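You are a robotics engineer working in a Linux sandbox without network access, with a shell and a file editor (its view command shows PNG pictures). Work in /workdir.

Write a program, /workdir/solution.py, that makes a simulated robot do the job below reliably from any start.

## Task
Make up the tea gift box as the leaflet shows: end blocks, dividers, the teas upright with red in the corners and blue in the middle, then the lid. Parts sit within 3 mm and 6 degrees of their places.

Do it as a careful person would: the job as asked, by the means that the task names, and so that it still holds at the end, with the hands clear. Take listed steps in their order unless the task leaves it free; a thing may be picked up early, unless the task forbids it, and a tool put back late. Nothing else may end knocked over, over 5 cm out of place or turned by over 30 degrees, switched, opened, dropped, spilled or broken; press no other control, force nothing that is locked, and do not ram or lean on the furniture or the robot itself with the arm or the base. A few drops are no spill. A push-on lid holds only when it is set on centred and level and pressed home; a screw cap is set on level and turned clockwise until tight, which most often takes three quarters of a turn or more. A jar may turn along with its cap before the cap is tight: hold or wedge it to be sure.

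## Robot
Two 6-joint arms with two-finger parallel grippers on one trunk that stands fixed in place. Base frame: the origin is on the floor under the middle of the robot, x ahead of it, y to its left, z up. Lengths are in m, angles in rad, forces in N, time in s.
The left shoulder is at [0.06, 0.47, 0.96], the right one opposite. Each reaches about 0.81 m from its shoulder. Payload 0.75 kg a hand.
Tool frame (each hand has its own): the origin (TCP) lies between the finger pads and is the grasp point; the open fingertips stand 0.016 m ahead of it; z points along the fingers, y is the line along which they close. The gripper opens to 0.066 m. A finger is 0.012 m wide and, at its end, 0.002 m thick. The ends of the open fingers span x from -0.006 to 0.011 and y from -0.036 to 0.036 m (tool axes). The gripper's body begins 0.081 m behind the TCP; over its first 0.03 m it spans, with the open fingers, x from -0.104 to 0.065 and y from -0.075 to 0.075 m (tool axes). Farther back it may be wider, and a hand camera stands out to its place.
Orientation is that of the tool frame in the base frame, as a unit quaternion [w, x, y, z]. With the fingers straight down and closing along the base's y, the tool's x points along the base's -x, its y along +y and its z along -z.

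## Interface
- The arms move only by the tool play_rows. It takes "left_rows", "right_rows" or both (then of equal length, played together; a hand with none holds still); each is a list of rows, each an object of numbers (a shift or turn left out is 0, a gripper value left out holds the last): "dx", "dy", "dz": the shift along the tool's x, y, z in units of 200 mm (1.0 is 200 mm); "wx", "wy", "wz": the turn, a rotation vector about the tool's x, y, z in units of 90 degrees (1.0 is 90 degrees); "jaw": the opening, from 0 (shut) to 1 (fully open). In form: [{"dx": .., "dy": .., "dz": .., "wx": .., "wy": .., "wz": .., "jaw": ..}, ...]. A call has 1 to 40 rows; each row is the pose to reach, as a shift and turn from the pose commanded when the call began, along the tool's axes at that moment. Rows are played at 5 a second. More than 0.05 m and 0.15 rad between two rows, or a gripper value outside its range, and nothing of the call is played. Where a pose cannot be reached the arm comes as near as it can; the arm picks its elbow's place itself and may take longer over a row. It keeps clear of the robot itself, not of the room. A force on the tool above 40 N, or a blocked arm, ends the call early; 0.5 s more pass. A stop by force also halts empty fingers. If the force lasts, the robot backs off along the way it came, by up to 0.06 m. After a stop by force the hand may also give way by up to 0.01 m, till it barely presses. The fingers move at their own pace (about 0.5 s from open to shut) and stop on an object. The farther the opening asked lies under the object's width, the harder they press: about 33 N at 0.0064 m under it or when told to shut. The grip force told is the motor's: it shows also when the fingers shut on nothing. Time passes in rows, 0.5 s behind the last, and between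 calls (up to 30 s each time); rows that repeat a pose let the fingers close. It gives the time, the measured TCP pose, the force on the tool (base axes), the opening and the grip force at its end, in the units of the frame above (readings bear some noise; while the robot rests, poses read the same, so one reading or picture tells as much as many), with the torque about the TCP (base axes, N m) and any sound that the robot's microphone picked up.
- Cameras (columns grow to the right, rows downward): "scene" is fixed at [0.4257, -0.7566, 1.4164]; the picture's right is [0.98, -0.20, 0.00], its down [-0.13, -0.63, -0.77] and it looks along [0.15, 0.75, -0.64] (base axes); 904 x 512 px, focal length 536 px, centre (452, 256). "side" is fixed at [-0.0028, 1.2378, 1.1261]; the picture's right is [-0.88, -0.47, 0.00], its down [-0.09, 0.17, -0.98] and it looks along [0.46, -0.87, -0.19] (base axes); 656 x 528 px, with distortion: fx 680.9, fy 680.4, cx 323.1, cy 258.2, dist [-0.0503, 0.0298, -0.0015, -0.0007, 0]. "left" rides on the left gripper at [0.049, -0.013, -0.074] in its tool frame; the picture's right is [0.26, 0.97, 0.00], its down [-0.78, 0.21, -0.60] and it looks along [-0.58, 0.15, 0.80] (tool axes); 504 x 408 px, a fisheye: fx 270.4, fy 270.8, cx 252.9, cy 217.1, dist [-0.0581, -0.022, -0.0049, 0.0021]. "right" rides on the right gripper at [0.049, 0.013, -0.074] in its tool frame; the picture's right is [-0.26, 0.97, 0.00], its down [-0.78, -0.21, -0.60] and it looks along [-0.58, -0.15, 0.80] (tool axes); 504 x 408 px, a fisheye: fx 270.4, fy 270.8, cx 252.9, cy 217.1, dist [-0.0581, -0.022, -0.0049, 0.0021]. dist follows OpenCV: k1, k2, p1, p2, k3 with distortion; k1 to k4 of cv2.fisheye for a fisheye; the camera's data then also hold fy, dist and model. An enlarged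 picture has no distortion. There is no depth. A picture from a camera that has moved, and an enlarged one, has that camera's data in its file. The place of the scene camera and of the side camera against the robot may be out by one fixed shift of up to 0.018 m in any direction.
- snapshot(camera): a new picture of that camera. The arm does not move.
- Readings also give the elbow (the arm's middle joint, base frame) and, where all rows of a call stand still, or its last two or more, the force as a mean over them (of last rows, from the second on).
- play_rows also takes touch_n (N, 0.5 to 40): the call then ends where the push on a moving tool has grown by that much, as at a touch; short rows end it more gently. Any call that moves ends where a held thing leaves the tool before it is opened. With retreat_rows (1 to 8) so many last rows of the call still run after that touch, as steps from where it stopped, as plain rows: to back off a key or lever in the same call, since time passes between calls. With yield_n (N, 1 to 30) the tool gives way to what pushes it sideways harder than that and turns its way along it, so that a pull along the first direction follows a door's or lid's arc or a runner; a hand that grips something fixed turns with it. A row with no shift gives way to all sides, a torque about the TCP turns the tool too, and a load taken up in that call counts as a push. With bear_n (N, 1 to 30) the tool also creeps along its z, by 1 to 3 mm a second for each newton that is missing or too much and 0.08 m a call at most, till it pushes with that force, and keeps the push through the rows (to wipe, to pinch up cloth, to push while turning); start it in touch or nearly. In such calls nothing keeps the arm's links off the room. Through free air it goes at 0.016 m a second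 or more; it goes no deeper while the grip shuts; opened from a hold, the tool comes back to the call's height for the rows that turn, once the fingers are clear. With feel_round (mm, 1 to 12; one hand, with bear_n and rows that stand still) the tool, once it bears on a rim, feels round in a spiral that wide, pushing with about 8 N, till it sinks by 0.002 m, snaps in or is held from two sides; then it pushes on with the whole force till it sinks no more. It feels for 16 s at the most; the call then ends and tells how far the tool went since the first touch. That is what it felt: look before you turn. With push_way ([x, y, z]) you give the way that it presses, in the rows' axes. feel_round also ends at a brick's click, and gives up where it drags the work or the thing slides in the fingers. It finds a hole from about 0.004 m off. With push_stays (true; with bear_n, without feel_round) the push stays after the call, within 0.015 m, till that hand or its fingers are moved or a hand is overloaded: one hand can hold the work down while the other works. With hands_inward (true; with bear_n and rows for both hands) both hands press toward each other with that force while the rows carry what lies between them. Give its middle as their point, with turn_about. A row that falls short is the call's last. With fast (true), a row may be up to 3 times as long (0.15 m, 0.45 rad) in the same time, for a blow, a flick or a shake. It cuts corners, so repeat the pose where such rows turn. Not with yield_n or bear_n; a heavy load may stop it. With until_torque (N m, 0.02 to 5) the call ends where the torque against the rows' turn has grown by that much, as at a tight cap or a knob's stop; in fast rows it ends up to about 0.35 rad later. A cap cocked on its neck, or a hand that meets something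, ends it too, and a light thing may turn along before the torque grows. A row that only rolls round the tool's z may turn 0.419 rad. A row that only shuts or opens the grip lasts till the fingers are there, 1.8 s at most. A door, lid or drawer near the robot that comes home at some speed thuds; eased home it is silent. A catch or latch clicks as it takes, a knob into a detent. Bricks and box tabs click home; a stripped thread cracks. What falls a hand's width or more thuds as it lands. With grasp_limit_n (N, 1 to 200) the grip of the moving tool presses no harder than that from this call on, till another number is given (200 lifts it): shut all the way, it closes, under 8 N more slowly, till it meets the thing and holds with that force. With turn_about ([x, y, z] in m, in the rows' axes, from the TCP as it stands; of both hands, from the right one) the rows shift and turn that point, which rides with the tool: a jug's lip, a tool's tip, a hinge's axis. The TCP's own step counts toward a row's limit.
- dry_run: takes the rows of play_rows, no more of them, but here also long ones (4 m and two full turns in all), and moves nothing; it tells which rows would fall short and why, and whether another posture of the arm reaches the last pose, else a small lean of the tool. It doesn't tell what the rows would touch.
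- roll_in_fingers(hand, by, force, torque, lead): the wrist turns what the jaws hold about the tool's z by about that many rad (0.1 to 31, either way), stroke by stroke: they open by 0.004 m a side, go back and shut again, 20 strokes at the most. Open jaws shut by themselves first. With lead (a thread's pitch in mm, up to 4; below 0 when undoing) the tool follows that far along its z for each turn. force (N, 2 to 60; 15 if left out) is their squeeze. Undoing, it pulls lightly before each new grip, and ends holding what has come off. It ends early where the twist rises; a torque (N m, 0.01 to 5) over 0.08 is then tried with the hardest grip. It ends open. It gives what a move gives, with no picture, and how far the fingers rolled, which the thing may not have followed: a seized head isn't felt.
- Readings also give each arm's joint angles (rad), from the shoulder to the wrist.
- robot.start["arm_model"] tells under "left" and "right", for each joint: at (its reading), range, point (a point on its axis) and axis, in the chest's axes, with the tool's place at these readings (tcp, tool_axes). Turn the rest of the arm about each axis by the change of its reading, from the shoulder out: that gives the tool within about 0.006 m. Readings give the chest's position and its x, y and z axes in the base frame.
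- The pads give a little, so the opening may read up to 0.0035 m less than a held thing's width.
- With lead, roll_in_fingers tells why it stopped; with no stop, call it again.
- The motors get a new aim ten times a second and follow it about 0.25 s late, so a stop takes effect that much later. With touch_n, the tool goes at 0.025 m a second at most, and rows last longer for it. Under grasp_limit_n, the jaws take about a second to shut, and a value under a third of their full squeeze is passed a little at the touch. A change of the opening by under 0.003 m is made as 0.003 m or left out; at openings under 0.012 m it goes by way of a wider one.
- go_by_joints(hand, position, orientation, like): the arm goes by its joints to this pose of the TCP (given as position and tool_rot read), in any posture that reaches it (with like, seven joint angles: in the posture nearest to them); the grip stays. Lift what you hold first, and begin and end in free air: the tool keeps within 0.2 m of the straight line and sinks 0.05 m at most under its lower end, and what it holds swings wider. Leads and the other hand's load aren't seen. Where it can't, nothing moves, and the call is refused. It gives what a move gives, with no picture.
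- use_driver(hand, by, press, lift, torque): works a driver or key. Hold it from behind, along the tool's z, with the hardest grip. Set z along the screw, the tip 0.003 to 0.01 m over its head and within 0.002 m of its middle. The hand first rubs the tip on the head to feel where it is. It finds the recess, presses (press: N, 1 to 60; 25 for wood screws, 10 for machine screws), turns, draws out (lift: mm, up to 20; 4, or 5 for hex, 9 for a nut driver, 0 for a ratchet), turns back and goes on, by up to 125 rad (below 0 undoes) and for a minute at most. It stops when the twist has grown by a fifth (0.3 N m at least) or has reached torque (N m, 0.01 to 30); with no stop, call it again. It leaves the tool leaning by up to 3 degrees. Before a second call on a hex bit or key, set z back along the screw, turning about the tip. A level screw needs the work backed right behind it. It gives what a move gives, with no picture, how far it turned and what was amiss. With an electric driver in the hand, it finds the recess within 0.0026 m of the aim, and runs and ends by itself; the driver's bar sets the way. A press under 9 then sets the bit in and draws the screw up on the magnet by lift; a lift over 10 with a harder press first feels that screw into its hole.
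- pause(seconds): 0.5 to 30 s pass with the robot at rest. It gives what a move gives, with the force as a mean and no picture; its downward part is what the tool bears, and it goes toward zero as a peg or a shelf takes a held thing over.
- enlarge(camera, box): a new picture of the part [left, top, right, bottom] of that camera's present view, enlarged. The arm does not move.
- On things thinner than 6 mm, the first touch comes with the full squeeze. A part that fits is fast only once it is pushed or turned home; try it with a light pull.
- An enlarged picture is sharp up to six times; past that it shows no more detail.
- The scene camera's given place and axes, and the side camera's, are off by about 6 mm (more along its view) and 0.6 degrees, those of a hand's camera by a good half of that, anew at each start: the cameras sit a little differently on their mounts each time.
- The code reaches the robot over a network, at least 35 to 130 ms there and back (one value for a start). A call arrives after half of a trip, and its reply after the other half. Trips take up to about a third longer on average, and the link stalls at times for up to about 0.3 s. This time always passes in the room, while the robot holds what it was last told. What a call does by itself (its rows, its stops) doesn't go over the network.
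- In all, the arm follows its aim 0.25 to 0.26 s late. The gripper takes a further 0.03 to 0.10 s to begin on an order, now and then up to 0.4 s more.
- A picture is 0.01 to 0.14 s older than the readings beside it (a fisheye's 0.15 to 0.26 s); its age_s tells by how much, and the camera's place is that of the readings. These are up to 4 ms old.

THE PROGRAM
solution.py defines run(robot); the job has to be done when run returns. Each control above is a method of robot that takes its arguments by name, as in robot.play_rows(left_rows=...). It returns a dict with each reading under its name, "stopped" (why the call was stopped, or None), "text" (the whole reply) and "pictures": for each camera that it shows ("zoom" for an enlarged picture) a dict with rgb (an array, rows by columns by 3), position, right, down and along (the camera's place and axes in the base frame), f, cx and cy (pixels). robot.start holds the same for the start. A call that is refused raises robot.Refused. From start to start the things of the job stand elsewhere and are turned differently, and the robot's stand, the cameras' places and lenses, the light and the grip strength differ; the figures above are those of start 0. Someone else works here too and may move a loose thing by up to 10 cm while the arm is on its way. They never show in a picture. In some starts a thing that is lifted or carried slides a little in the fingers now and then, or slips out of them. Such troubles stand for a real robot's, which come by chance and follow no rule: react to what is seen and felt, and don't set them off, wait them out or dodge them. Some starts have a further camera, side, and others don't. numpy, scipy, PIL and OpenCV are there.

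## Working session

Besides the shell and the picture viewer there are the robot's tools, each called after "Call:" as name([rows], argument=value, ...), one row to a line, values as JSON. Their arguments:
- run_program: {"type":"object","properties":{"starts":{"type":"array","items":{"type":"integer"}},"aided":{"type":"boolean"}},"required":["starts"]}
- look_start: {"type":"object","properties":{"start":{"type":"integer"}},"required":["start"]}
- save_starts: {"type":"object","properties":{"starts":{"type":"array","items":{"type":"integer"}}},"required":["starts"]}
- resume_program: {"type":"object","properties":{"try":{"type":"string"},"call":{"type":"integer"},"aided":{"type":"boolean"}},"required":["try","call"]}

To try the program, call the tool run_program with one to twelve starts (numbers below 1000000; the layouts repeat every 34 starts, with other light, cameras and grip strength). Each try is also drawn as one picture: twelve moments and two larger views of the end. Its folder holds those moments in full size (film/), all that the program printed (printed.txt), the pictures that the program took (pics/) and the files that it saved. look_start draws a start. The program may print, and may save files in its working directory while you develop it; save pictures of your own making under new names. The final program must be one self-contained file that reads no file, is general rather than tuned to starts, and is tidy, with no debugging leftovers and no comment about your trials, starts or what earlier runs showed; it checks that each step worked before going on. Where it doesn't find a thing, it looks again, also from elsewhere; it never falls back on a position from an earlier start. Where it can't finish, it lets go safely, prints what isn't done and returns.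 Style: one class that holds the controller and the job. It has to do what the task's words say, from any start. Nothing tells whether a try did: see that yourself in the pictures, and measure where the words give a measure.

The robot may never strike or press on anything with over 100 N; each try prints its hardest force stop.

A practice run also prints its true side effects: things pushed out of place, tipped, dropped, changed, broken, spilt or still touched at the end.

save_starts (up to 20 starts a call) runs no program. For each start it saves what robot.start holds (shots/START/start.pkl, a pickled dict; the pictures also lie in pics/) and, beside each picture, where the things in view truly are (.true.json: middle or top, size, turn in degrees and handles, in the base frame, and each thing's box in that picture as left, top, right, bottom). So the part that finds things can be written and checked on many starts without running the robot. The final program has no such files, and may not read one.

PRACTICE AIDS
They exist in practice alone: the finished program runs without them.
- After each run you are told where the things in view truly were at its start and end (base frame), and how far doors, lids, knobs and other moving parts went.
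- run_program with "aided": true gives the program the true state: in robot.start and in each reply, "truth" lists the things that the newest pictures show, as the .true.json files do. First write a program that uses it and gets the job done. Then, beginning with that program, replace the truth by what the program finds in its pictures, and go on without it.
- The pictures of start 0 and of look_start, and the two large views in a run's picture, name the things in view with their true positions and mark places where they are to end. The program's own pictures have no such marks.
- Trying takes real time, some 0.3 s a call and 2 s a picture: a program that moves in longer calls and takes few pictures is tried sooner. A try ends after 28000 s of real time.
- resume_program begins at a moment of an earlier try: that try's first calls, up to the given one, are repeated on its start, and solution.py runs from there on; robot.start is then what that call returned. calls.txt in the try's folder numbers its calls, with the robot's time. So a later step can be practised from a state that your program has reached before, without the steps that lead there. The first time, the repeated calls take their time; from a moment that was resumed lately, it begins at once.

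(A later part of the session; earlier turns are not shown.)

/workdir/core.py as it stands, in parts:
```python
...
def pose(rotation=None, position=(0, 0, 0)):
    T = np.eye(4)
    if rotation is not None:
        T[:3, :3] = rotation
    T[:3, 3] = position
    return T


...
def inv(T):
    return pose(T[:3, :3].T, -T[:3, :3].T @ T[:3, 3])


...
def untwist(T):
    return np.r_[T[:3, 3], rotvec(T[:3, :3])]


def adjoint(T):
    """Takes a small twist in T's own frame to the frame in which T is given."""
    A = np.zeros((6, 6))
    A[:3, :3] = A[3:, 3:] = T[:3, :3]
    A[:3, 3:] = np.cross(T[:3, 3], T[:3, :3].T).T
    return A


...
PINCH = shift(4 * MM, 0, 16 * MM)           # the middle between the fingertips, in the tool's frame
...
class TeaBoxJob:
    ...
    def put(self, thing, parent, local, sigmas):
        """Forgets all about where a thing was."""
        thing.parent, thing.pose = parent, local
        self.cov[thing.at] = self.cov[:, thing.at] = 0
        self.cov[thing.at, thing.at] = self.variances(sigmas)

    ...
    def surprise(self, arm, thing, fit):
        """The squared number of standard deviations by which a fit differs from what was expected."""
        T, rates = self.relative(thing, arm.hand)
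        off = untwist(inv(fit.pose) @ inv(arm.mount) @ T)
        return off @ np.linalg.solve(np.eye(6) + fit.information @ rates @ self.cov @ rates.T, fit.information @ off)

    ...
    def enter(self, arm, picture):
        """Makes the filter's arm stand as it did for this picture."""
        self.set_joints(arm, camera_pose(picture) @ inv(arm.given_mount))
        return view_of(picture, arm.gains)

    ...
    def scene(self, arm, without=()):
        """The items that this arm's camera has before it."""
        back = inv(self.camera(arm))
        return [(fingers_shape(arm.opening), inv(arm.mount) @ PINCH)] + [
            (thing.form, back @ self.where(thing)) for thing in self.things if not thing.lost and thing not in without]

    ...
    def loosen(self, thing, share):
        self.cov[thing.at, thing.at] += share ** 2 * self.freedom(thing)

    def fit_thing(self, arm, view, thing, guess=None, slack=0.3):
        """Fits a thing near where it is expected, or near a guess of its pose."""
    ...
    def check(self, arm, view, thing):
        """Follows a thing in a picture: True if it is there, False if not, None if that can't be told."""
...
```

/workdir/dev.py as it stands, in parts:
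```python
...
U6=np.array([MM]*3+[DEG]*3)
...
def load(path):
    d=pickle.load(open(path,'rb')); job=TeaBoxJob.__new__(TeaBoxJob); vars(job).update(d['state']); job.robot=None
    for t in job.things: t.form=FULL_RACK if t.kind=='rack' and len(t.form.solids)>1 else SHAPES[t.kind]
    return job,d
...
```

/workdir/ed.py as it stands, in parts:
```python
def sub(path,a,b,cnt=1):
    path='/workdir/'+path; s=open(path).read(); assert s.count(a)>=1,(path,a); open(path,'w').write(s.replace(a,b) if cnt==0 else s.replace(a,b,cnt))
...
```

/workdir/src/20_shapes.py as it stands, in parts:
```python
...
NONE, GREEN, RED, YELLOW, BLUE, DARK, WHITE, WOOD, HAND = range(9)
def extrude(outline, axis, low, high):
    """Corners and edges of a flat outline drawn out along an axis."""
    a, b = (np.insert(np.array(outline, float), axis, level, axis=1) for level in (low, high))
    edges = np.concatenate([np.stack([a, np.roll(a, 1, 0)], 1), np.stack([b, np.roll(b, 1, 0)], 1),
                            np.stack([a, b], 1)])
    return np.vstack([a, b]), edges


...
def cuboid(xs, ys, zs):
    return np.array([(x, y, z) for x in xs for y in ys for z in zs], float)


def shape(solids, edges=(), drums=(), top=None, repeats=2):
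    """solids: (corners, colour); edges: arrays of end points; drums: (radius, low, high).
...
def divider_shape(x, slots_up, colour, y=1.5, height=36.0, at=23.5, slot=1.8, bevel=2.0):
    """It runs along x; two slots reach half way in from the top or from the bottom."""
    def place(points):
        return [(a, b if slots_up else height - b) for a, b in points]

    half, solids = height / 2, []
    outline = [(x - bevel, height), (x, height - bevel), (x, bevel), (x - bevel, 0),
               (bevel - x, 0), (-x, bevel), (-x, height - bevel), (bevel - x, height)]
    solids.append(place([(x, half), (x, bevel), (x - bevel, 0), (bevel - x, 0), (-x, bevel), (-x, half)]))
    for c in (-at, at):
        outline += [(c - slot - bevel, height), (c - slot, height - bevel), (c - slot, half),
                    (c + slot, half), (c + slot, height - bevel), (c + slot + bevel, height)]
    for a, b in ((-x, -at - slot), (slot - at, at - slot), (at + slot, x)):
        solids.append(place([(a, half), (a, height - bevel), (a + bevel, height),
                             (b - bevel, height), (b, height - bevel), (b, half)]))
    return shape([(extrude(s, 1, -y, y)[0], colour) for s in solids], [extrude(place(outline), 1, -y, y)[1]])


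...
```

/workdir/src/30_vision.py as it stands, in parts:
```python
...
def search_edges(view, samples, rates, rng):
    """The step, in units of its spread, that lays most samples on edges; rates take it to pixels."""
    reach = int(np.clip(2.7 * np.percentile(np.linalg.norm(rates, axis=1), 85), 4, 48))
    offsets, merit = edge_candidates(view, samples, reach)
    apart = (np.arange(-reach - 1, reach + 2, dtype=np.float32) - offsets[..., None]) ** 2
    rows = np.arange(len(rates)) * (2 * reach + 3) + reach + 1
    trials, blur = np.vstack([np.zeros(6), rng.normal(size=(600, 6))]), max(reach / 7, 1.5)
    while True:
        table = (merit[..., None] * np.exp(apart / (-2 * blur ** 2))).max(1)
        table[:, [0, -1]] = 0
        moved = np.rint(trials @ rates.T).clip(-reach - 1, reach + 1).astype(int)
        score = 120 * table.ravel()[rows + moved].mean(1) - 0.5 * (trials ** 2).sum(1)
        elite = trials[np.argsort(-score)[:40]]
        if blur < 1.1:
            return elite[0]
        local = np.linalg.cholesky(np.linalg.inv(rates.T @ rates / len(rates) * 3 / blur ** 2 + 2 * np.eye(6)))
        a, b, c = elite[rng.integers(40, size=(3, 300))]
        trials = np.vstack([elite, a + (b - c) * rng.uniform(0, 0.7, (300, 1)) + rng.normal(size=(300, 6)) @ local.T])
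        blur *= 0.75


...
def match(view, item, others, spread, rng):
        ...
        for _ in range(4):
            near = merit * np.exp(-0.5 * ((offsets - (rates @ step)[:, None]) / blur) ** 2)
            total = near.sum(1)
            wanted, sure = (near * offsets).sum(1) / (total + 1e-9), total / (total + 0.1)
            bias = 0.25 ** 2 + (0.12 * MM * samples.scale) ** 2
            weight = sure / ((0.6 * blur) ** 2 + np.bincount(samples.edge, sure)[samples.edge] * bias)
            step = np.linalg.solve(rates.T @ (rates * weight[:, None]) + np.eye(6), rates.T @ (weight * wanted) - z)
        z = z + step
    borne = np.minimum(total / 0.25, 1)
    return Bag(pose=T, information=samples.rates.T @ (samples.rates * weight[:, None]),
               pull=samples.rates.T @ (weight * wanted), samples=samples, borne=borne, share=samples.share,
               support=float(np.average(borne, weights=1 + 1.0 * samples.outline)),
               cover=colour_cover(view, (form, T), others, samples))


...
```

```bash
cd /workdir && cat tail_dev.py build.py ed.py lg.sh t_a.py t_c.py dev.py; cat cfg.json; du -sh runs; df -h . | tail -1
```

```text
CFG = json.load(open('/workdir/cfg.json')) if (json := __import__('json')) else None


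class Dev(TeaBoxJob):
    def say(s, *a):
        print(f"#{s.robot.n} t={s.reply['time']:.0f}", *a, file=open('log.txt', 'a'))

    def photograph(s, arm):
        r = s.robot.enlarge(camera=arm.name, box=PICTURE)
        p, s.truth = r['pictures']['zoom'], r.get('truth')
        dump(s, f'look{s.robot.n:04d}', picture=p, arm=arm.name)
        return p

    def check(s, arm, view, thing):
        s.fits = []
        r = super().check(arm, view, thing)
        f = s.fits[-1]
        if f or r is not None:
          s.robot.notes.append(f"{thing.kind[:3]}{ {True: '', False: '!NO', None: '?'}[r]}" + (f"({f.support:.2f},{f.cover:.1f},{f.share:.0f}){'*' * (len(s.fits) - 1)}" if f else ''))
        s.fits = []
        return r

    def fit_thing(s, *a, **k):
        f = super().fit_thing(*a, **k)
        getattr(s, 'fits', []).append(f)
        return f

    def follow(s, arm, *a, **k):
        s.robot.notes = []
        r = super().follow(arm, *a, **k)
        s.say('   look', arm.name[0], ' '.join(s.robot.notes), s.held_text(arm))
        return r

    def held_text(s, arm):
        for t in s.things:
            if t.parent is arm.hand:
                seat = getattr(s, 'seat', None)
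                base = s.where(s.box) @ s.seat_of(t.kind, seat) if seat is not None else np.eye(4)
                return f'| in hand {untwist(inv(s.grasp @ PINCH) @ inv(t.pose) @ PINCH) / U6}' + (f' seat {untwist(inv(base) @ s.where(t)) / U6}' if seat is not None else '')
        return ''

    def play(s, arm, path, learn=0.35, opening=None, **k):
        free = learn
        q0, lag = arm.q.copy(), arm.lag.copy()
        try:
            super().play(arm, path, learn, opening, **k)
        finally:
            s.robot.moves.append(dict(n=s.robot.n, arm=arm.name, q0=q0, path=path, q=arm.q.copy(), cmd=arm_joints(arm.command), lag=lag, free=free))
            off = arm_pose(arm.q)[0] @ PINCH
            off = (off[:3, 3] - (arm_pose(path[-1])[0] @ PINCH)[:3, 3]) / MM
            s.say('   move', arm.name[0], len(path), f'L{learn}', 'miss', off, 'F', s.reply[arm.name + '_ft_force'], s.reply.get('sound') or '')

    def set_jaws(s, arm, opening, **k):
        super().set_jaws(arm, opening, **k)
        s.say('   jaws', arm.name[0], f'{opening * 1e3:.0f} -> {arm.opening * 1e3:.1f}', s.reply[arm.name + '_grip_force'])

    def carry_out(s, m):
        if m.cost < 1e3:
            s.say('MOVE', m.thing.kind, m.arm.name, 'place', m.place, f'cost {m.cost:.1f} tilt {math.acos(-m.grasp[2, 2]) / DEG:.0f}', s.where(m.thing)[:2, 3])
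            s.grasp, s.seat = m.grasp, m.target if m.place is not None else None
        super().carry_out(m)
        s.say('DONE', m.thing.kind, untwist(inv(m.target) @ m.thing.pose) / U6)

    def view_box(s, arm):
        r = super().view_box(arm)
        s.say('VIEW', ' | '.join(f'{t.kind[:3]} {np.round(untwist(inv(turned_like(PLACES[i][1], t.pose, t.form.repeats)) @ t.pose) / U6, 1)}' for i, t in enumerate(s.filled) if t))
        if s.truth:
            tr = s.truth['things'] if isinstance(s.truth, dict) else s.truth
            box = [t for t in tr if t['name'] == 'tea gift box']
            if box:
                B = flat(*box[0]['centre'][:2], box[0]['yaw'] * DEG, .74)
                B = turned_like(B, s.box.pose, 2)
                out = []
                for t in tr:
                    p = apply(inv(B), t['centre']) / MM
                    if np.abs(p[:2]).max() < 90 and t is not box[0]:
                        out.append(f"{t['name'][:6]} {np.round(p, 1)} y{wrap(t['yaw'] - yaw_of(B) / DEG, 90):.0f} t{t['tilt']}")
                s.say('TRUE', ' | '.join(out))
        return r

    def pass_gate(s, arm, thing, target, gate):
        n = s.robot.n
        r = super().pass_gate(arm, thing, target, gate)
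        s.say('GATE', thing.kind, f'{gate.level * 1e3:.0f}', 'ok' if r else 'BLOCKED', f'calls {s.robot.n - n}')
        return r

    def sink(s, arm, thing, seat, height):
        r = super().sink(arm, thing, seat, height)
        s.say('SINK', thing.kind, f'{height * 1e3:.0f}', 'ok' if r else 'BLOCKED')
        return r

    def snug(s, index):
        s.say('SNUG', index)
        super().snug(index)

    def drag(s, site):
        s.say('DRAG', s.box.pose[:2, 3], yaw_of(s.box.pose) / DEG, '->', site[:2, 3], yaw_of(site) / DEG)
        super().drag(site)
        s.say('DRAGGED', untwist(inv(site) @ s.box.pose) / U6)

    def side_evidence(s, arm, view, thing):
        e = super().side_evidence(arm, view, thing)
        s.say('SIDE', thing.kind, thing.pose[:2, 3], f'{yaw_of(thing.pose) / DEG:.0f} evidence {e:.1f}')
        return e

    def step(s):
        dump(s, f'step{s.robot.n:04d}')
        s.say('STEP', sum(t is not None for t in s.filled))
        super().step()


def run(robot):
    spy = Spy(robot)
    spy.moves, spy.notes = [], []
    if CFG.get('resume'):
        d = pickle.load(open('/workdir/runs/' + CFG['resume'], 'rb'))
        job = Dev.__new__(Dev)
        vars(job).update(d['state'])
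        job.robot, spy.n = spy, d['n']
        for t in job.things:
            t.form = FULL_RACK if t.kind == 'rack' and len(t.form.solids) > 1 else SHAPES[t.kind]
    else:
        job = Dev(spy)
    try:
        troubles = 0
        while sum(t is not None for t in job.filled) < CFG['upto']:
            try:
                job.step()
            except Setback as e:
                job.say('SETBACK', e)
                troubles += 1
                if troubles > CFG.get('troubles', 0) or any(t.parent is a.hand for t in job.things for a in job.arms):
                    break
    except Exception:
        traceback.print_exc(file=__import__('sys').stdout)
    finally:
        dump(job, 'end')
        pickle.dump(dict(log=spy.log, moves=spy.moves), open('log.pkl', 'wb'))
import glob,sys
src=''.join(open(f).read() for f in sorted(glob.glob('/workdir/src/*.py')))
open('/workdir/core.py','w').write(src)
tail=''.join(open(f'/workdir/{f}').read() for f in sys.argv[1:])
open('/workdir/solution.py','w').write(src+tail)
def sub(path,a,b,cnt=1):
    path='/workdir/'+path; s=open(path).read(); assert s.count(a)>=1,(path,a); open(path,'w').write(s.replace(a,b) if cnt==0 else s.replace(a,b,cnt))
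def cut(path,a,b,new):
    path='/workdir/'+path; s=open(path).read(); i=s.index(a); j=len(s) if b is None else s.index(b,i+1); open(path,'w').write(s[:i]+new+s[j:])
#!/bin/bash
# lg.sh RUN from to [m]: compact log between two call numbers
awk -v a=$2 -v b=$3 '{n=substr($1,2)+0} n>=a && n<=b' runs/$1/log.txt | ( [ "$4" = m ] && cat || grep -v " move " ) | sed -E 's/ t=[0-9]+ +/ /; s/\([0-9.]+,[0-9.]+,[0-9]+\)//g; s/ +/ /g; s/\[ /[/g; s/([0-9]\.[0-9])[0-9]/\1/g; s/in hand/H/; s/seat/S/' | cut -c1-${W:-200}
from dev import *
run=sys.argv[1]; ims=[]; S=float(os.environ.get('S',0.7))
for n in sys.argv[2:]:
    job,d=load(f'runs/{run}/st/look{int(n):04d}.pkl')
    arm=[a for a in job.arms if a.name==d['arm']][0]
    view=job.enter(arm,d['picture']); im=bgr(d['picture'])
    raw=im.copy()
    job.follow(arm,view,[t for t in job.things if t.parent is arm.hand]+[job.box]+[t for t in job.filled if t],3)
    cv2.putText(raw,n,(5,20),0,.7,(0,0,255),2)
    ims.append(cv2.resize(np.vstack([raw,wire(job,arm,view,im)]),None,fx=S,fy=S,interpolation=cv2.INTER_AREA))
cv2.imwrite('v/a.png',np.hstack(ims))
from dev import *
# t_c.py kind run:n ... : draws the fit of one kind of thing
kind=sys.argv[1]; ims=[]; S=float(os.environ.get('S',0.8))
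for a in sys.argv[2:]:
    run,n=a.split(':')
    job,d=load(f'runs/{run}/st/look{int(n):04d}.pkl')
    arm=[a for a in job.arms if a.name==d['arm']][0]
    view=job.enter(arm,d['picture']); im=bgr(d['picture'])
    held=[t for t in job.things if t.parent is arm.hand]
    t=([t for t in held if t.kind==kind] or job.of_kind(kind))[0] if not kind.isdigit() else job.filled[int(kind)]
    for h in held:
        if h is not t: job.check(arm,view,h)
    f=job.fit_thing(arm,view,t)
    if f: draw(im,f); print(a,f'{f.support:.2f} {f.cover:.2f} {f.share:.1f} surprise {job.surprise(arm,t,f):.0f}',untwist(inv(inv(job.camera(arm))@job.where(t))@f.pose)/U6)
    cv2.putText(im,a,(5,20),0,.6,(0,0,255),2)
    ims.append(cv2.resize(im,None,fx=S,fy=S,interpolation=cv2.INTER_AREA))
while len(ims)%4 and len(ims)>4: ims.append(ims[0]*0)
cv2.imwrite('v/a.png',np.vstack([np.hstack(ims[i:i+4]) for i in range(0,len(ims),4)]))
import os
os.environ['OMP_NUM_THREADS']='1'; os.environ['OPENBLAS_NUM_THREADS']='1'
import pickle,sys,time,json,glob,copy
_src=''.join(open(f).read() for f in sorted(glob.glob('/workdir/src/*.py')))
open('/workdir/core.py','w').write(_src)
exec(compile(_src,'/workdir/core.py','exec'))
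cv2.setNumThreads(1)
from mont import mont
np.set_printoptions(precision=2,suppress=True,linewidth=200)
U6=np.array([MM]*3+[DEG]*3)
def kind_of(i,t):
    n=t['name']
    return {'tea gift box':'box','grooved end block':'block','long divider':'long','cross divider':'cross','tea tube':'yellow'}.get(n) or ('blue' if i==11 else 'red')
def true_things(truth): return [(kind_of(i,t),flat(*t['centre'][:2],(t['yaw']+180*('block' in t['name']))*DEG,t['foot_top_z'][0]-.74)) for i,t in enumerate(truth)]
def draw(im,m,col=None,txt=None):
    for p,b in zip(m.samples.pixel,m.borne): cv2.circle(im,(int(p[0]*16),int(p[1]*16)),13,col or ((255,0,255) if b>.5 else (0,0,255)),-1,cv2.LINE_AA,4)
    if txt: p=m.samples.pixel.mean(0); cv2.putText(im,txt,(int(p[0])-25,int(p[1])),0,.42,(0,0,0),3); cv2.putText(im,txt,(int(p[0])-25,int(p[1])),0,.42,(255,255,0),1)
def load(path):
    d=pickle.load(open(path,'rb')); job=TeaBoxJob.__new__(TeaBoxJob); vars(job).update(d['state']); job.robot=None
    for t in job.things: t.form=FULL_RACK if t.kind=='rack' and len(t.form.solids)>1 else SHAPES[t.kind]
    return job,d
def bgr(p): return np.ascontiguousarray(p['rgb'][...,::-1])
def wire(job,arm,view,im,col=(0,255,255)):
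    back=inv(job.camera(arm))
    for t in job.things:
        if t.lost: continue
        s=visible_edges(view,(t.form,back@job.where(t)),job.scene(arm,[t]))
        for p in s.pixel: cv2.circle(im,(int(p[0]*16),int(p[1]*16)),10,col,-1,cv2.LINE_AA,4)
    return im
{"upto":16,"troubles":2}
2.0G	runs
/dev/vda        252G  4.0G   78G   5% /
```

```bash
cd /workdir && for r in 019_start4 019_start7 019_start20 019_start30; do echo "== $r"; grep "MOVE\|GATE\|SETB\|SINK\|SNUG\|DRAG " runs/$r/log.txt | sed -E 's/ +/ /g; s/ t=[0-9]+//; s/calls /c/; s/GATE [a-z]+/G/; s/SINK [a-z]+/S/' | awk '/MOVE|DRAG|SNUG/{printf "\n%s",$0; next} {$1=""; printf " |%s",$0}'; echo; done; ls runs/019_start7 runs/019_start7/film; ./lg.sh 019_start7 570 600 m
```

```text
== 019_start4

#29 MOVE block right place 0 cost 2.2 tilt 28 [ 0.57 -0.11] | G 40 ok c5
#56 MOVE block right place 1 cost 2.3 tilt 28 [ 0.57 -0.17] | SETBACK the box is not seen where it should be
== 019_start7

#29 DRAG [ 0.44 -0.06] 81.61957420153978 -> [ 0.41 -0.09] 132.8552426080074
#39 MOVE block right place 0 cost 0.0 tilt 7 [ 0.47 -0.28] | G 40 ok c5
#65 MOVE block right place 1 cost 3.4 tilt 7 [ 0.58 -0.19] | G 40 ok c7
#93 DRAG [ 0.42 -0.09] 132.71330454646056 -> [0.4 0. ] 172.51316134346857
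#103 MOVE long left place 3 cost 0.8 tilt 14 [0.38 0.19] | G 67 ok c6 | G 54 ok c4 | S 5 ok
#135 SNUG 0 | SETBACK the box is not seen where it should be
#141 SNUG 0 | SETBACK the box is not seen where it should be
#147 MOVE long left place 2 cost 2.1 tilt 14 [0.31 0.2 ] | G 67 BLOCKED c6 | G 67 BLOCKED c4 | G 67 ok c6 | G 54 ok c4 | S 5 BLOCKED | G 67 BLOCKED c6 | G 67 ok c6 | G 54 ok c4 | S 5 ok
#212 MOVE cross left place 4 cost 0.7 tilt 14 [0.41 0.19] | G 40 ok c7 | S 5 BLOCKED | G 40 ok c5 | S 5 ok
#251 MOVE cross left place 5 cost 1.6 tilt 14 [0.34 0.2 ] | G 40 ok c5 | S 5 ok
#275 DRAG [0.39 0. ] 169.68951168283246 -> [ 0.41 -0.07] 179.23119572440004
#286 MOVE yellow right place 8 cost 0.0 tilt 7 [ 0.31 -0.49] | G 60 ok c6 | G 40 ok c5 | S 5 ok
#316 MOVE yellow right place 6 cost 0.1 tilt 0 [ 0.48 -0.35] | G 60 ok c5 | G 40 ok c9 | S 17 ok
#347 MOVE yellow right place 7 cost 0.4 tilt 14 [ 0.52 -0.5 ] | G 60 ok c5 | G 40 ok c7 | S 9 ok
#378 MOVE yellow right place 9 cost 2.2 tilt 28 [ 0.62 -0.1 ] | G 60 ok c9 | G 40 ok c5 | S 13 ok
#411 MOVE blue right place 10 cost 2.1 tilt 14 [ 0.64 -0.49] | G 60 ok c5 | G 40 ok c9 | S 21 ok
#441 MOVE red right place 11 cost 0.7 tilt 0 [ 0.33 -0.4 ] | G 60 ok c5 | G 40 ok c5 | S 17 ok
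#467 MOVE red right place 12 cost 1.3 tilt 0 [ 0.42 -0.47] | G 60 ok c6 | G 40 ok c9 | S 17 ok
#499 MOVE red right place 13 cost 1.6 tilt 7 [ 0.33 -0.26] | G 60 ok c5 | G 40 ok c7 | S 17 ok
#527 MOVE red right place 14 cost 3.3 tilt 21 [ 0.64 -0.39] | G 60 ok c7 | G 40 BLOCKED c5 | G 40 BLOCKED c10 | G 40 BLOCKED c5 | G 40 ok c5 | S 21 ok
#575 MOVE lid left place 15 cost 2.8 tilt 35 [0.69 0.21] | SETBACK the box is not seen where it should be
== 019_start20

#29 MOVE block right place 0 cost 0.1 tilt 7 [ 0.51 -0.29] | G 40 ok c5
#56 MOVE block right place 1 cost 0.3 tilt 7 [ 0.56 -0.67] | G 40 ok c5
#83 MOVE long right place 3 cost 0.9 tilt 7 [0.3 0.06] | G 67 ok c6 | G 54 ok c4 | S 5 ok
#115 MOVE long right place 2 cost 1.7 tilt 14 [0.36 0.06] | G 67 ok c8 | G 54 ok c4 | S 5 ok
#148 MOVE cross right place 5 cost 0.9 tilt 14 [0.32 0.06] | G 40 BLOCKED c7 | G 40 BLOCKED c6 | G 40 BLOCKED c6 | G 40 BLOCKED c6 | G 40 ok c5 | S 5 BLOCKED | G 40 ok c5 | S 5 BLOCKED | SETBACK the cross does not go in
== 019_start30

#29 MOVE block left place 1 cost 4.8 tilt 35 [0.6 0.06] | G 40 ok c5
#84 MOVE block right place 0 cost 0.8 tilt 0 [ 0.42 -0.16] | G 40 ok c5
#110 DRAG [0.41 0. ] 79.04235329335854 -> [0.41 0.06] 76.15142448648714 | SETBACK the box is not seen where it should be
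#122 MOVE long left place 2 cost 0.3 tilt 7 [0.38 0.28] | G 67 ok c8 | G 54 ok c4 | S 5 BLOCKED | G 67 ok c8 | G 54 ok c4 | S 5 BLOCKED | G 67 ok c10 | G 54 ok c4 | S 5 BLOCKED | SETBACK the long does not go in
runs/019_start7:
calls.txt
film
film.png
log.pkl
log.txt
pics
printed.txt
solution.py
st

runs/019_start7/film:
00_0s.png
01_40s.png
02_75s.png
03_103s.png
04_135s.png
05_177s.png
06_238s.png
07_308s.png
08_387s.png
09_478s.png
10_594s.png
11_725s.png
#570 move r 4 L0 miss [0.0 0.0 -0.8] F [-1.5, -2.1, 4.0] 
#571 look r red box?** yel blu?** blo yel?** red* | H [-3.0 0.2 1.9 0.7 -17.2 0.1] S [0.1 0.5 15.6 -0.1 -0.3 0.0]
#571 SINK red 21 ok
#572 jaws r 48 -> 47.9 0.0
#573 move r 1 L0.3 miss [0.8 0.6 0.8] F [0.9, -0.4, -7.1] 
#574 move r 10 L0.2 miss [1. -0.1 1.0] F [2.1, 2.8, -6.8] 
#575 look r box blo blo* lon lon cro cro** yel yel yel yel blu red red red red 
#575 VIEW blo [0.3 -0. 1.5 -0.8 -0.2 0.9] | blo [-5. 4.7 8.2 3.4 8.9 -0.3] | lon [0.3 -0. 1.8 0.6 -0.1 -0. ] | lon [0. 0.3 1.4 0.8 -0.2 0.8] | cro [1.6 -1.7 4. -2. 1.1 0.2] | cro [-4.2 -3.3 5.4 -3.2 5
#575 TRUE groove [77. 1.3 32. ] y0 t0 | groove [-77. 0.7 32. ] y1 t0 | long d [-0.4 24. 22. ] y1 t0 | cross [-23. 0.6 22. ] y3 t1 | long d [1.4 -23. 22. ] y0 t0 | cross [24. 1.4 22. ] y2 t0 | little [
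#575 DONE red [-0.2 -1.0 0.7 0.2 -0.1 -0.8]
#575 STEP 15
#575 MOVE lid left place 15 cost 2.8 tilt 35 [0.6 0.2]
#576 move r 19 L0.2 miss [1.1 1.5 2.3] F [9.9, -5.2, 2.3] 
#577 move l 14 L0.2 miss [-2.7 -2.2 -3.5] F [-13.0, 4.8, 2.1] 
#578 look l lid 
#579 move l 1 L0.7 miss [-0.9 -1.3 -0.7] F [1.1, -1.1, 3.0] 
#580 look l lid 
#581 move l 1 L0.6 miss [-0.7 -1.9 0.0] F [1.3, -1.3, 4.7] 
#582 move l 1 L0.3 miss [0.1 4.3 -0.9] F [4.9, -0.7, -7.5] 
#583 move l 1 L0.6 miss [-0.8 -1.9 0.1] F [2.5, -1.3, 4.0] 
#584 move l 1 L0.3 miss [0.6 3.5 -0.1] F [3.3, -0.3, -7.5] 
#585 move l 1 L0.6 miss [0.3 0.1 0.0] F [-11.1, 4.7, 3.5] 
#586 jaws l 0 -> 22.4 32.7
#587 move l 4 L0.3 miss [-0.2 2.3 -4.5] F [2.6, -1.6, -7.9] 
#588 look l lid | H [2.6 -1.1 -3.7 0.2 0.6 0.1] S [-283.8 -281.9 47.9 0.0 0.4 33.1]
#589 move l 9 L0.2 miss [-0.8 -0.4 -0.8] F [11.6, -17.1, -5.2] 
#590 look l lid | H [3.3 -1.0 -4.7 0.4 0.6 0.2] S [-0.2 1.3 51.8 -0.0 -0.2 0.1]
#591 look l lid | H [3.6 -0.9 -5.2 0.5 0.6 0.3] S [-0.4 1.8 51.6 -0.1 -0.2 0.3]
#591 SETBACK the box is not seen where it should be
```

View /workdir/start0/pics/000_scene.png

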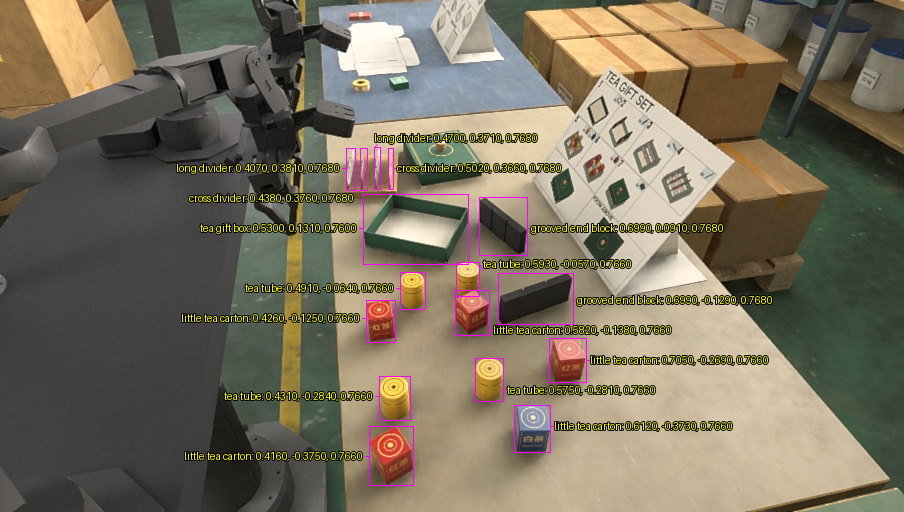

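```bash
cd /workdir && ./lg.sh 019_start20 148 200 | grep -v jaws | head -40; ls runs/019_start20/st | tail -22 | tr '\n' ' '
```

```text
#148 look r box blo blo lon lon 
#148 VIEW blo [1.4 -0.5 0.6 0.3 0. -0.1] | blo [-0.7 -0.4 1.5 -0. 0.2 0.1] | lon [-0.5 0.4 -0.2 -0.2 0.4 0.6] | lon [1.6 0.3 2.5 0.3 -0.3 0.2]
#148 TRUE groove [-77.2 -2. 32. ] y0 t0 | groove [76.1 0. 32. ] y0 t0 | long d [-1.3 -24. 22. ] y1 t0 | long d [-0.8 23.1 22. ] y1 t0
#148 DONE long [-0.5 0.4 -0.1 -0.2 0.3 0.5]
#148 STEP 4
#148 MOVE cross right place 5 cost 0.9 tilt 14 [0.3 0.0]
#150 look r cro rac cro 
#152 look r cro rac cro* 
#158 look r cro rac?** cro | H [1.8 -0.1 2.5 -0.1 1.0 0.0] S [-56.2 174.5 75.6 0.8 -0.7 96.3]
#160 look r box cro lon blo | H [2.2 -0.3 3.6 -0.1 2.1 0.1] S [-0.6 -1.2 79.2 -0.2 -0.7 2.8]
#162 look r cro box lon lon blo blo | H [2.5 -0.3 3.6 -0.0 2.9 0.2] S [3.0 0.6 51.3 -0.1 -0.9 -0.6]
#167 look r cro box?** lon lon blo blo | H [3.1 -0.3 3.2 -0.6 6.5 -0.1] S [1.1 -0.5 31.6 -0.5 -3.9 -0.5]
#167 GATE cross 40 BLOCKED calls 7
#169 look r cro box lon lon blo* blo | H [4.3 -0.3 4.5 -0.5 8.5 -0.1] S [-0.6 0.9 45.4 0.5 -1.9 0.4]
#173 look r cro box?** lon lon blo* blo | H [4.9 -0.4 6.1 -0.8 11.9 -0.2] S [1.6 0.1 39.0 -0.5 -3.8 0.2 ]
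#173 GATE cross 40 BLOCKED calls 6
#175 look r cro box lon lon blo blo | H [5.2 -0.4 6.5 -0.7 11.2 -0.2] S [-0.6 -0.5 43.1 -0.1 1.0 -0.8]
#179 look r cro box* lon lon blo blo | H [5.5 -0.4 7. -1.0 12.8 -0.4] S [-1.5 0.4 36.2 -0.0 -1.9 0.2]
#179 GATE cross 40 BLOCKED calls 6
#181 look r cro box** lon lon blo blo | H [6.1 -0.5 7.8 -1. 13.7 -0.4] S [-1.1 0.4 45.3 0.4 -0.9 -0.4]
#185 look r cro** box lon lon blo blo | H [4.0 -1.5 -2.4 -4.6 26.1 0.1] S [5.8 0.0 27.6 -3.6 -12.8 0.1]
#185 GATE cross 40 BLOCKED calls 6
#188 look r box cro lon blo | H [6.4 -1.6 -0.0 -4.7 24.6 0.1] S [0.9 1.0 77.9 -0.2 1.8 1.4]
#190 look r cro box lon lon blo blo | H [7.0 -1.6 1.0 -4.7 25.2 0.2] S [0.3 -0.0 48.4 -0.1 -0.9 -0.6]
#193 look r cro box lon lon blo blo | H [7.0 -1.7 0.3 -4.8 24.1 0.3] S [0.2 0.8 29.7 0.2 0.5 -0.4 ]
#193 GATE cross 40 ok calls 5
#196 look r cro box lon? lon blo blo | H [6.8 -1.7 -0.2 -4.7 24.9 0.3] S [1.0 0.4 21.6 0.3 -0.5 -1.0]
#196 SINK cross 5 BLOCKED
#199 look r box cro lon blo | H [6.7 -1.7 -0.4 -4.8 25.1 0.4] S [1.5 1.0 75.7 0.1 -0.6 -0.6]
look0162.pkl look0167.pkl look0169.pkl look0173.pkl look0175.pkl look0179.pkl look0181.pkl look0185.pkl look0188.pkl look0190.pkl look0193.pkl look0196.pkl look0199.pkl look0201.pkl look0204.pkl look0206.pkl look0209.pkl step0000.pkl step0056.pkl step0083.pkl step0115.pkl step0148.pkl 
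```

```bash
cd /workdir && S=0.8 python t_a.py 019_start20 158 167 173 185
```

```text
(no output)
```

View /workdir/v/a.png

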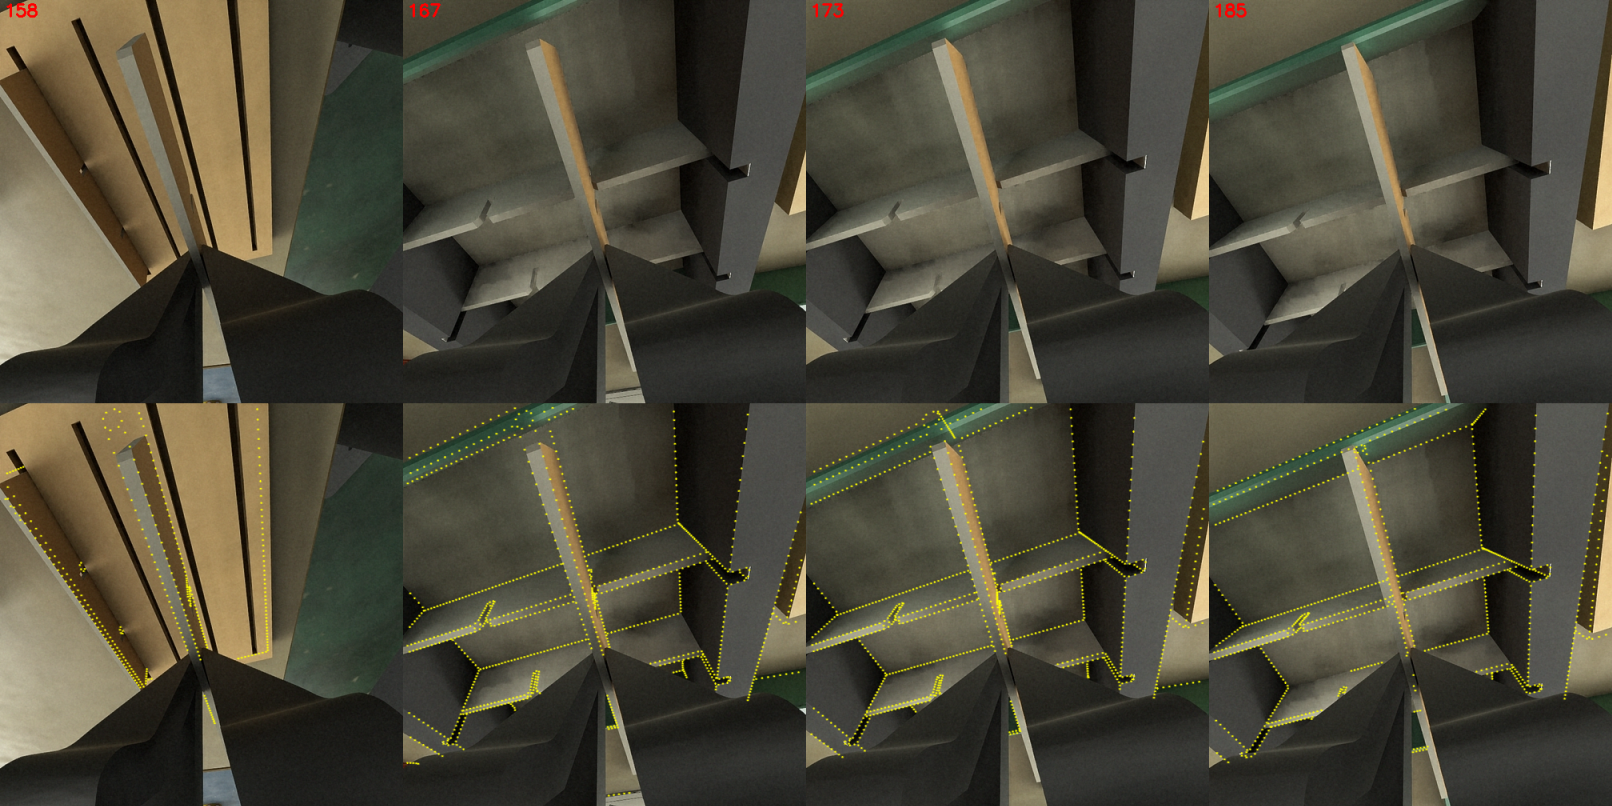

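```bash
cd /workdir && python - <<'E'
import json,glob
f=glob.glob('shots/20/pics/*scene.true.json')[0]
t=json.load(open(f)); t=t['things'] if isinstance(t,dict) else t
for x in t:
    if 'div' in x['name']: print(x)
E
S=0.8 python t_a.py 019_start20 150 152 160 162
```

```text
{'name': 'long divider', 'centre': [0.301, 0.058, 0.768], 'size': [0.148, 0.003, 0.036], 'yaw': -83.0, 'tilt': 0, 'foot_top_z': [0.75, 0.786], 'box': [333, 343, 402, 408]}
{'name': 'cross divider', 'centre': [0.332, 0.062, 0.768], 'size': [0.137, 0.003, 0.036], 'yaw': -83.0, 'tilt': 0, 'foot_top_z': [0.75, 0.786], 'box': [324, 333, 388, 392]}
{'name': 'long divider', 'centre': [0.364, 0.066, 0.768], 'size': [0.148, 0.003, 0.036], 'yaw': -83.0, 'tilt': 0, 'foot_top_z': [0.75, 0.786], 'box': [310, 320, 379, 382]}
{'name': 'cross divider', 'centre': [0.396, 0.07, 0.768], 'size': [0.137, 0.003, 0.036], 'yaw': -83.0, 'tilt': 0, 'foot_top_z': [0.75, 0.786], 'box': [301, 310, 366, 367]}
```

View /workdir/v/a.png

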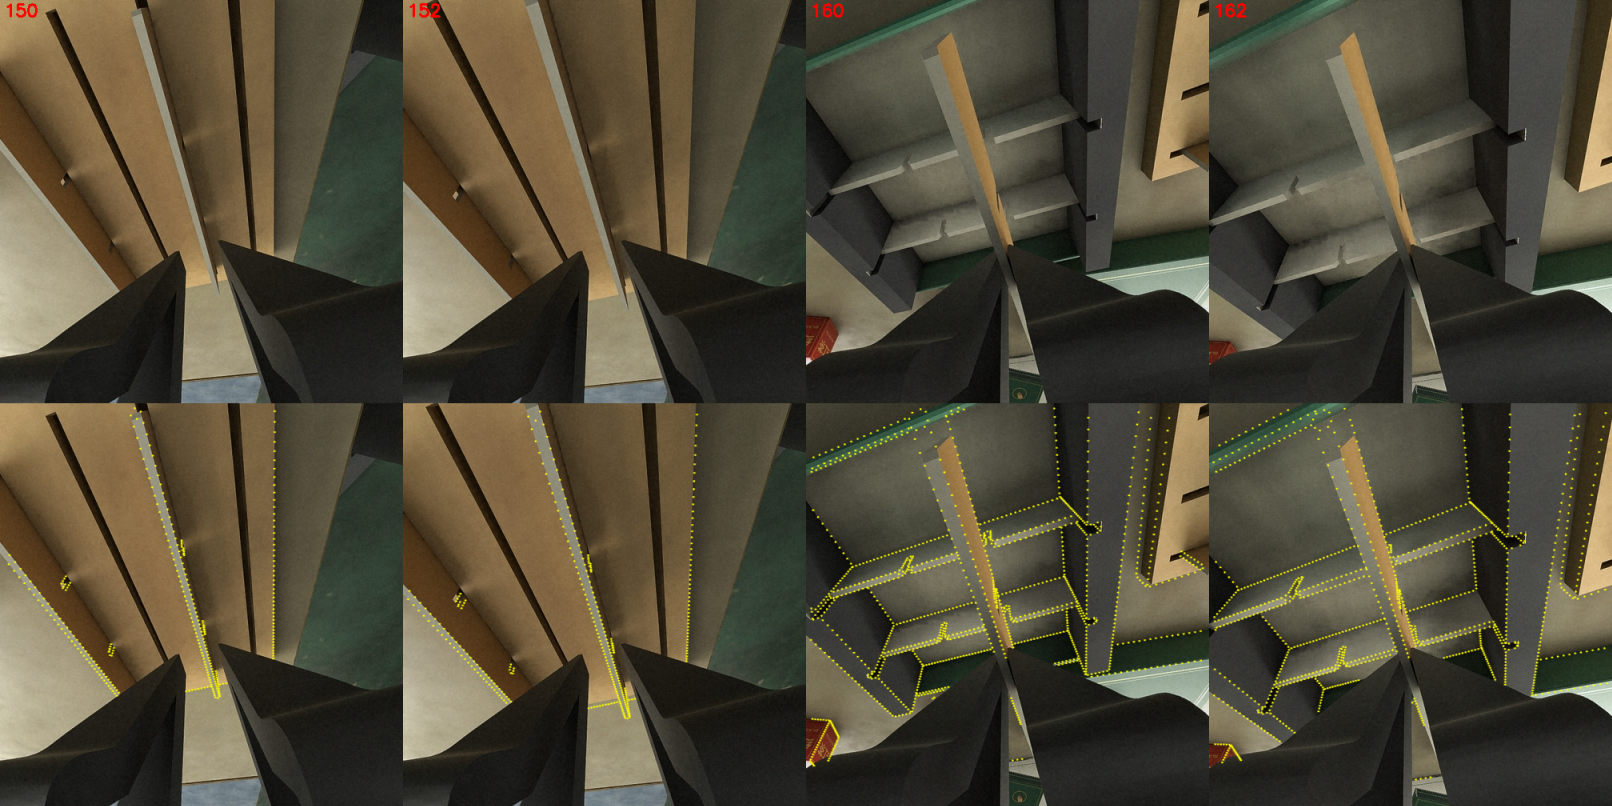

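```bash
cd /workdir && cp -r src old/src_019 && python - <<'E'
from ed import *
sub('src/30_vision.py',"np.percentile(np.linalg.norm(rates, axis=1), 85)","np.percentile(np.linalg.norm(rates, axis=1), 97)")
sub('src/30_vision.py',"""    borne = np.minimum(total / 0.25, 1)
""","""    borne, plain = np.minimum(total / 0.25, 1), samples.outline | (samples.colours[:, 0] != samples.colours[:, 1])
""")
sub('src/30_vision.py',"weights=1 + 1.0 * samples.outline","weights=0.4 + 1.6 * plain")
sub('src/20_shapes.py',"""    return shape([(extrude(s, 1, -y, y)[0], colour) for s in solids], [extrude(place(outline), 1, -y, y)[1]])""",
"""    solids = [(extrude(s, 1, -y, y)[0], colour) for s in solids]
    if not slots_up:
        solids.append((cuboid((bevel - x, x - bevel), (-y, y), (height, height + 0.05)), WHITE))
    return shape(solids, [extrude(place(outline), 1, -y, y)[1]])""")
E
cat > t_h.py <<'E'
from dev import *
# t_h.py run kind : replays the in-hand fits of each held part of a kind from its pose at the pick
run,kind=sys.argv[1:3]; first=None; ims=[]
mode=os.environ.get('MODE','fresh')
for f in sorted(glob.glob(f'runs/{run}/st/look*.pkl')):
    job,d=load(f); arm=[a for a in job.arms if a.name==d['arm']][0]
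    held=[t for t in job.things if t.parent is arm.hand and t.kind==kind]
    if not held: first=None; continue
    t=held[0]
    if first is None: first=(t.pose.copy(),job.cov[t.at,t.at].copy()); state=first; print('--')
    P,C=first if mode=='fresh' else state
    job.put(t,arm.hand,P.copy(),np.zeros(6)); job.cov[t.at,t.at]=C
    if mode!='fresh': job.loosen(t,float(mode))
    view=job.enter(arm,d['picture'])
    fit=job.fit_thing(arm,view,t); s=job.surprise(arm,t,fit)
    r=job.check(arm,view,t); state=(t.pose.copy(),job.cov[t.at,t.at].copy())
    A=adjoint(inv(PINCH)@t.pose)
    print(f[-8:-4],r,f'{fit.support:.2f} sur {s:4.0f}',untwist(inv(PINCH)@t.pose@inv(first[0])@PINCH)/U6,np.sqrt(np.diag(A@state[1]@A.T))/U6)
E
python t_h.py 019_start20 cross; python t_h.py 019_start7 cross
```

```text
--
0158 True 0.89 sur    8 [-2.2   0.21 -1.94  0.11 -1.18 -0.09] [0.12 0.12 0.6  0.22 0.83 0.17]
0160 True 0.89 sur    7 [-1.51  0.32 -2.79 -0.1  -3.3  -0.31] [0.13 0.12 0.61 0.23 0.84 0.14]
0162 True 0.89 sur    9 [-1.71  0.32 -2.71 -0.   -1.54 -0.14] [0.14 0.12 0.62 0.23 0.8  0.15]
0167 True 0.86 sur   11 [-1.19  0.24 -1.98  0.72 -3.78  0.47] [0.24 0.12 0.76 0.23 1.11 0.16]
0169 True 0.85 sur   21 [-2.17  0.3  -2.26  0.18 -4.12  0.49] [0.15 0.12 0.66 0.21 0.95 0.15]
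0173 True 0.87 sur   19 [-1.54  0.35 -2.39  0.56 -4.66  0.77] [0.24 0.12 0.77 0.22 1.22 0.16]
0175 True 0.84 sur   25 [-2.47  0.25 -2.16  0.35 -5.63  0.73] [0.13 0.11 0.6  0.21 0.9  0.15]
0179 True 0.82 sur   29 [-2.39  0.21 -2.48  0.87 -5.32  1.1 ] [0.26 0.12 0.87 0.22 1.38 0.18]
0181 True 0.78 sur   30 [-2.89  0.23 -2.72  0.53 -8.11  1.06] [0.13 0.12 0.67 0.21 1.11 0.17]
0185 True 0.72 sur   31 [-1.58  0.21 -1.99  0.88 -6.68  1.16] [0.24 0.13 0.9  0.22 1.57 0.18]
0188 True 0.73 sur   27 [-2.05  0.24 -2.86  0.24 -8.98  1.  ] [0.15 0.12 0.82 0.23 1.3  0.17]
0190 True 0.72 sur   40 [-2.72  0.42 -2.99  0.51 -7.9   0.92] [0.14 0.13 0.82 0.22 1.32 0.17]
0193 True 0.71 sur   28 [-2.84  0.53 -2.64  0.71 -6.05  0.85] [0.16 0.13 0.78 0.22 1.23 0.2 ]
0196 True 0.75 sur   30 [-1.81  0.19 -2.11  1.06 -6.38  1.16] [0.24 0.12 0.84 0.22 1.45 0.21]
0199 True 0.74 sur   35 [-3.71  0.13 -0.45  0.42 -4.94  1.23] [0.57 0.17 1.26 0.24 1.93 0.22]
0201 True 0.67 sur   24 [-2.42  0.38 -2.74  0.3  -6.46  0.97] [0.23 0.12 0.83 0.22 1.36 0.18]
0204 True 0.70 sur   25 [-3.89  0.41 -0.37  0.63 -2.78  0.89] [0.55 0.14 1.05 0.23 1.68 0.23]
0206 True 0.67 sur   21 [-1.49  0.22 -0.34  1.62 -2.65  0.9 ] [0.29 0.13 0.9  0.22 1.41 0.19]
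0209 True 0.63 sur   28 [  1.45  -0.33  -0.44   2.1  -10.81   0.83] [0.94 0.27 2.12 0.25 2.48 0.3 ]
--
0220 True 0.94 sur    2 [-1.16 -0.15 -1.46  0.21 -1.64  0.11] [0.12 0.13 0.63 0.23 0.75 0.15]
0222 True 0.95 sur    1 [-1.06 -0.07 -0.12 -0.01  0.61  0.01] [0.13 0.14 0.62 0.23 0.79 0.15]
0224 True 0.97 sur    3 [-1.56 -0.09 -0.4   0.13  0.07  0.03] [0.13 0.14 0.61 0.23 0.79 0.15]
0229 True 0.97 sur    2 [-1.49 -0.12 -1.01  0.06 -0.59  0.08] [0.13 0.13 0.6  0.23 0.81 0.15]
0231 True 0.97 sur    1 [-0.52 -0.18 -0.9  -0.14  0.41  0.05] [0.25 0.13 0.72 0.22 0.9  0.15]
0234 True 0.96 sur    1 [-0.58 -0.18 -1.   -0.22  0.48  0.03] [0.24 0.13 0.71 0.22 0.88 0.15]
0237 True 0.96 sur    1 [-0.64 -0.06 -0.35 -0.01  0.01  0.04] [0.12 0.13 0.58 0.22 0.7  0.14]
0239 True 0.96 sur    3 [-1.06 -0.14 -1.36  0.07 -1.23  0.12] [0.12 0.13 0.57 0.22 0.71 0.14]
0242 True 0.96 sur    3 [-1.1  -0.25 -2.12 -0.13 -1.03  0.14] [0.12 0.13 0.57 0.22 0.71 0.14]
0244 True 0.95 sur    2 [-1.46 -0.12 -0.31 -0.02  0.57  0.06] [0.25 0.14 0.74 0.24 1.04 0.15]
0246 True 0.94 sur    1 [ 0.14 -0.19 -0.99  0.   -0.82  0.14] [0.29 0.15 0.81 0.26 1.09 0.16]
--
0259 True 0.98 sur    0 [ 0.35  0.04 -0.58  0.02  0.01  0.04] [0.3  0.15 0.85 0.23 1.09 0.19]
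0261 True 0.95 sur    0 [ 0.42  0.02 -0.49  0.17  0.23  0.02] [0.3  0.15 0.85 0.23 1.09 0.18]
0263 True 0.95 sur    0 [ 0.37  0.04 -0.63  0.1   0.18  0.02] [0.3  0.15 0.86 0.23 1.09 0.19]
0266 True 0.96 sur    0 [ 0.54  0.06 -0.63  0.11  0.23 -0.01] [0.3  0.15 0.85 0.24 1.09 0.19]
0268 True 0.97 sur    0 [ 0.28  0.02 -0.58  0.08  0.5  -0.01] [0.48 0.15 0.89 0.24 1.22 0.2 ]
0270 True 0.95 sur    1 [ 0.68  0.03 -0.51  0.04  0.67 -0.05] [0.48 0.16 0.89 0.24 1.23 0.19]
```

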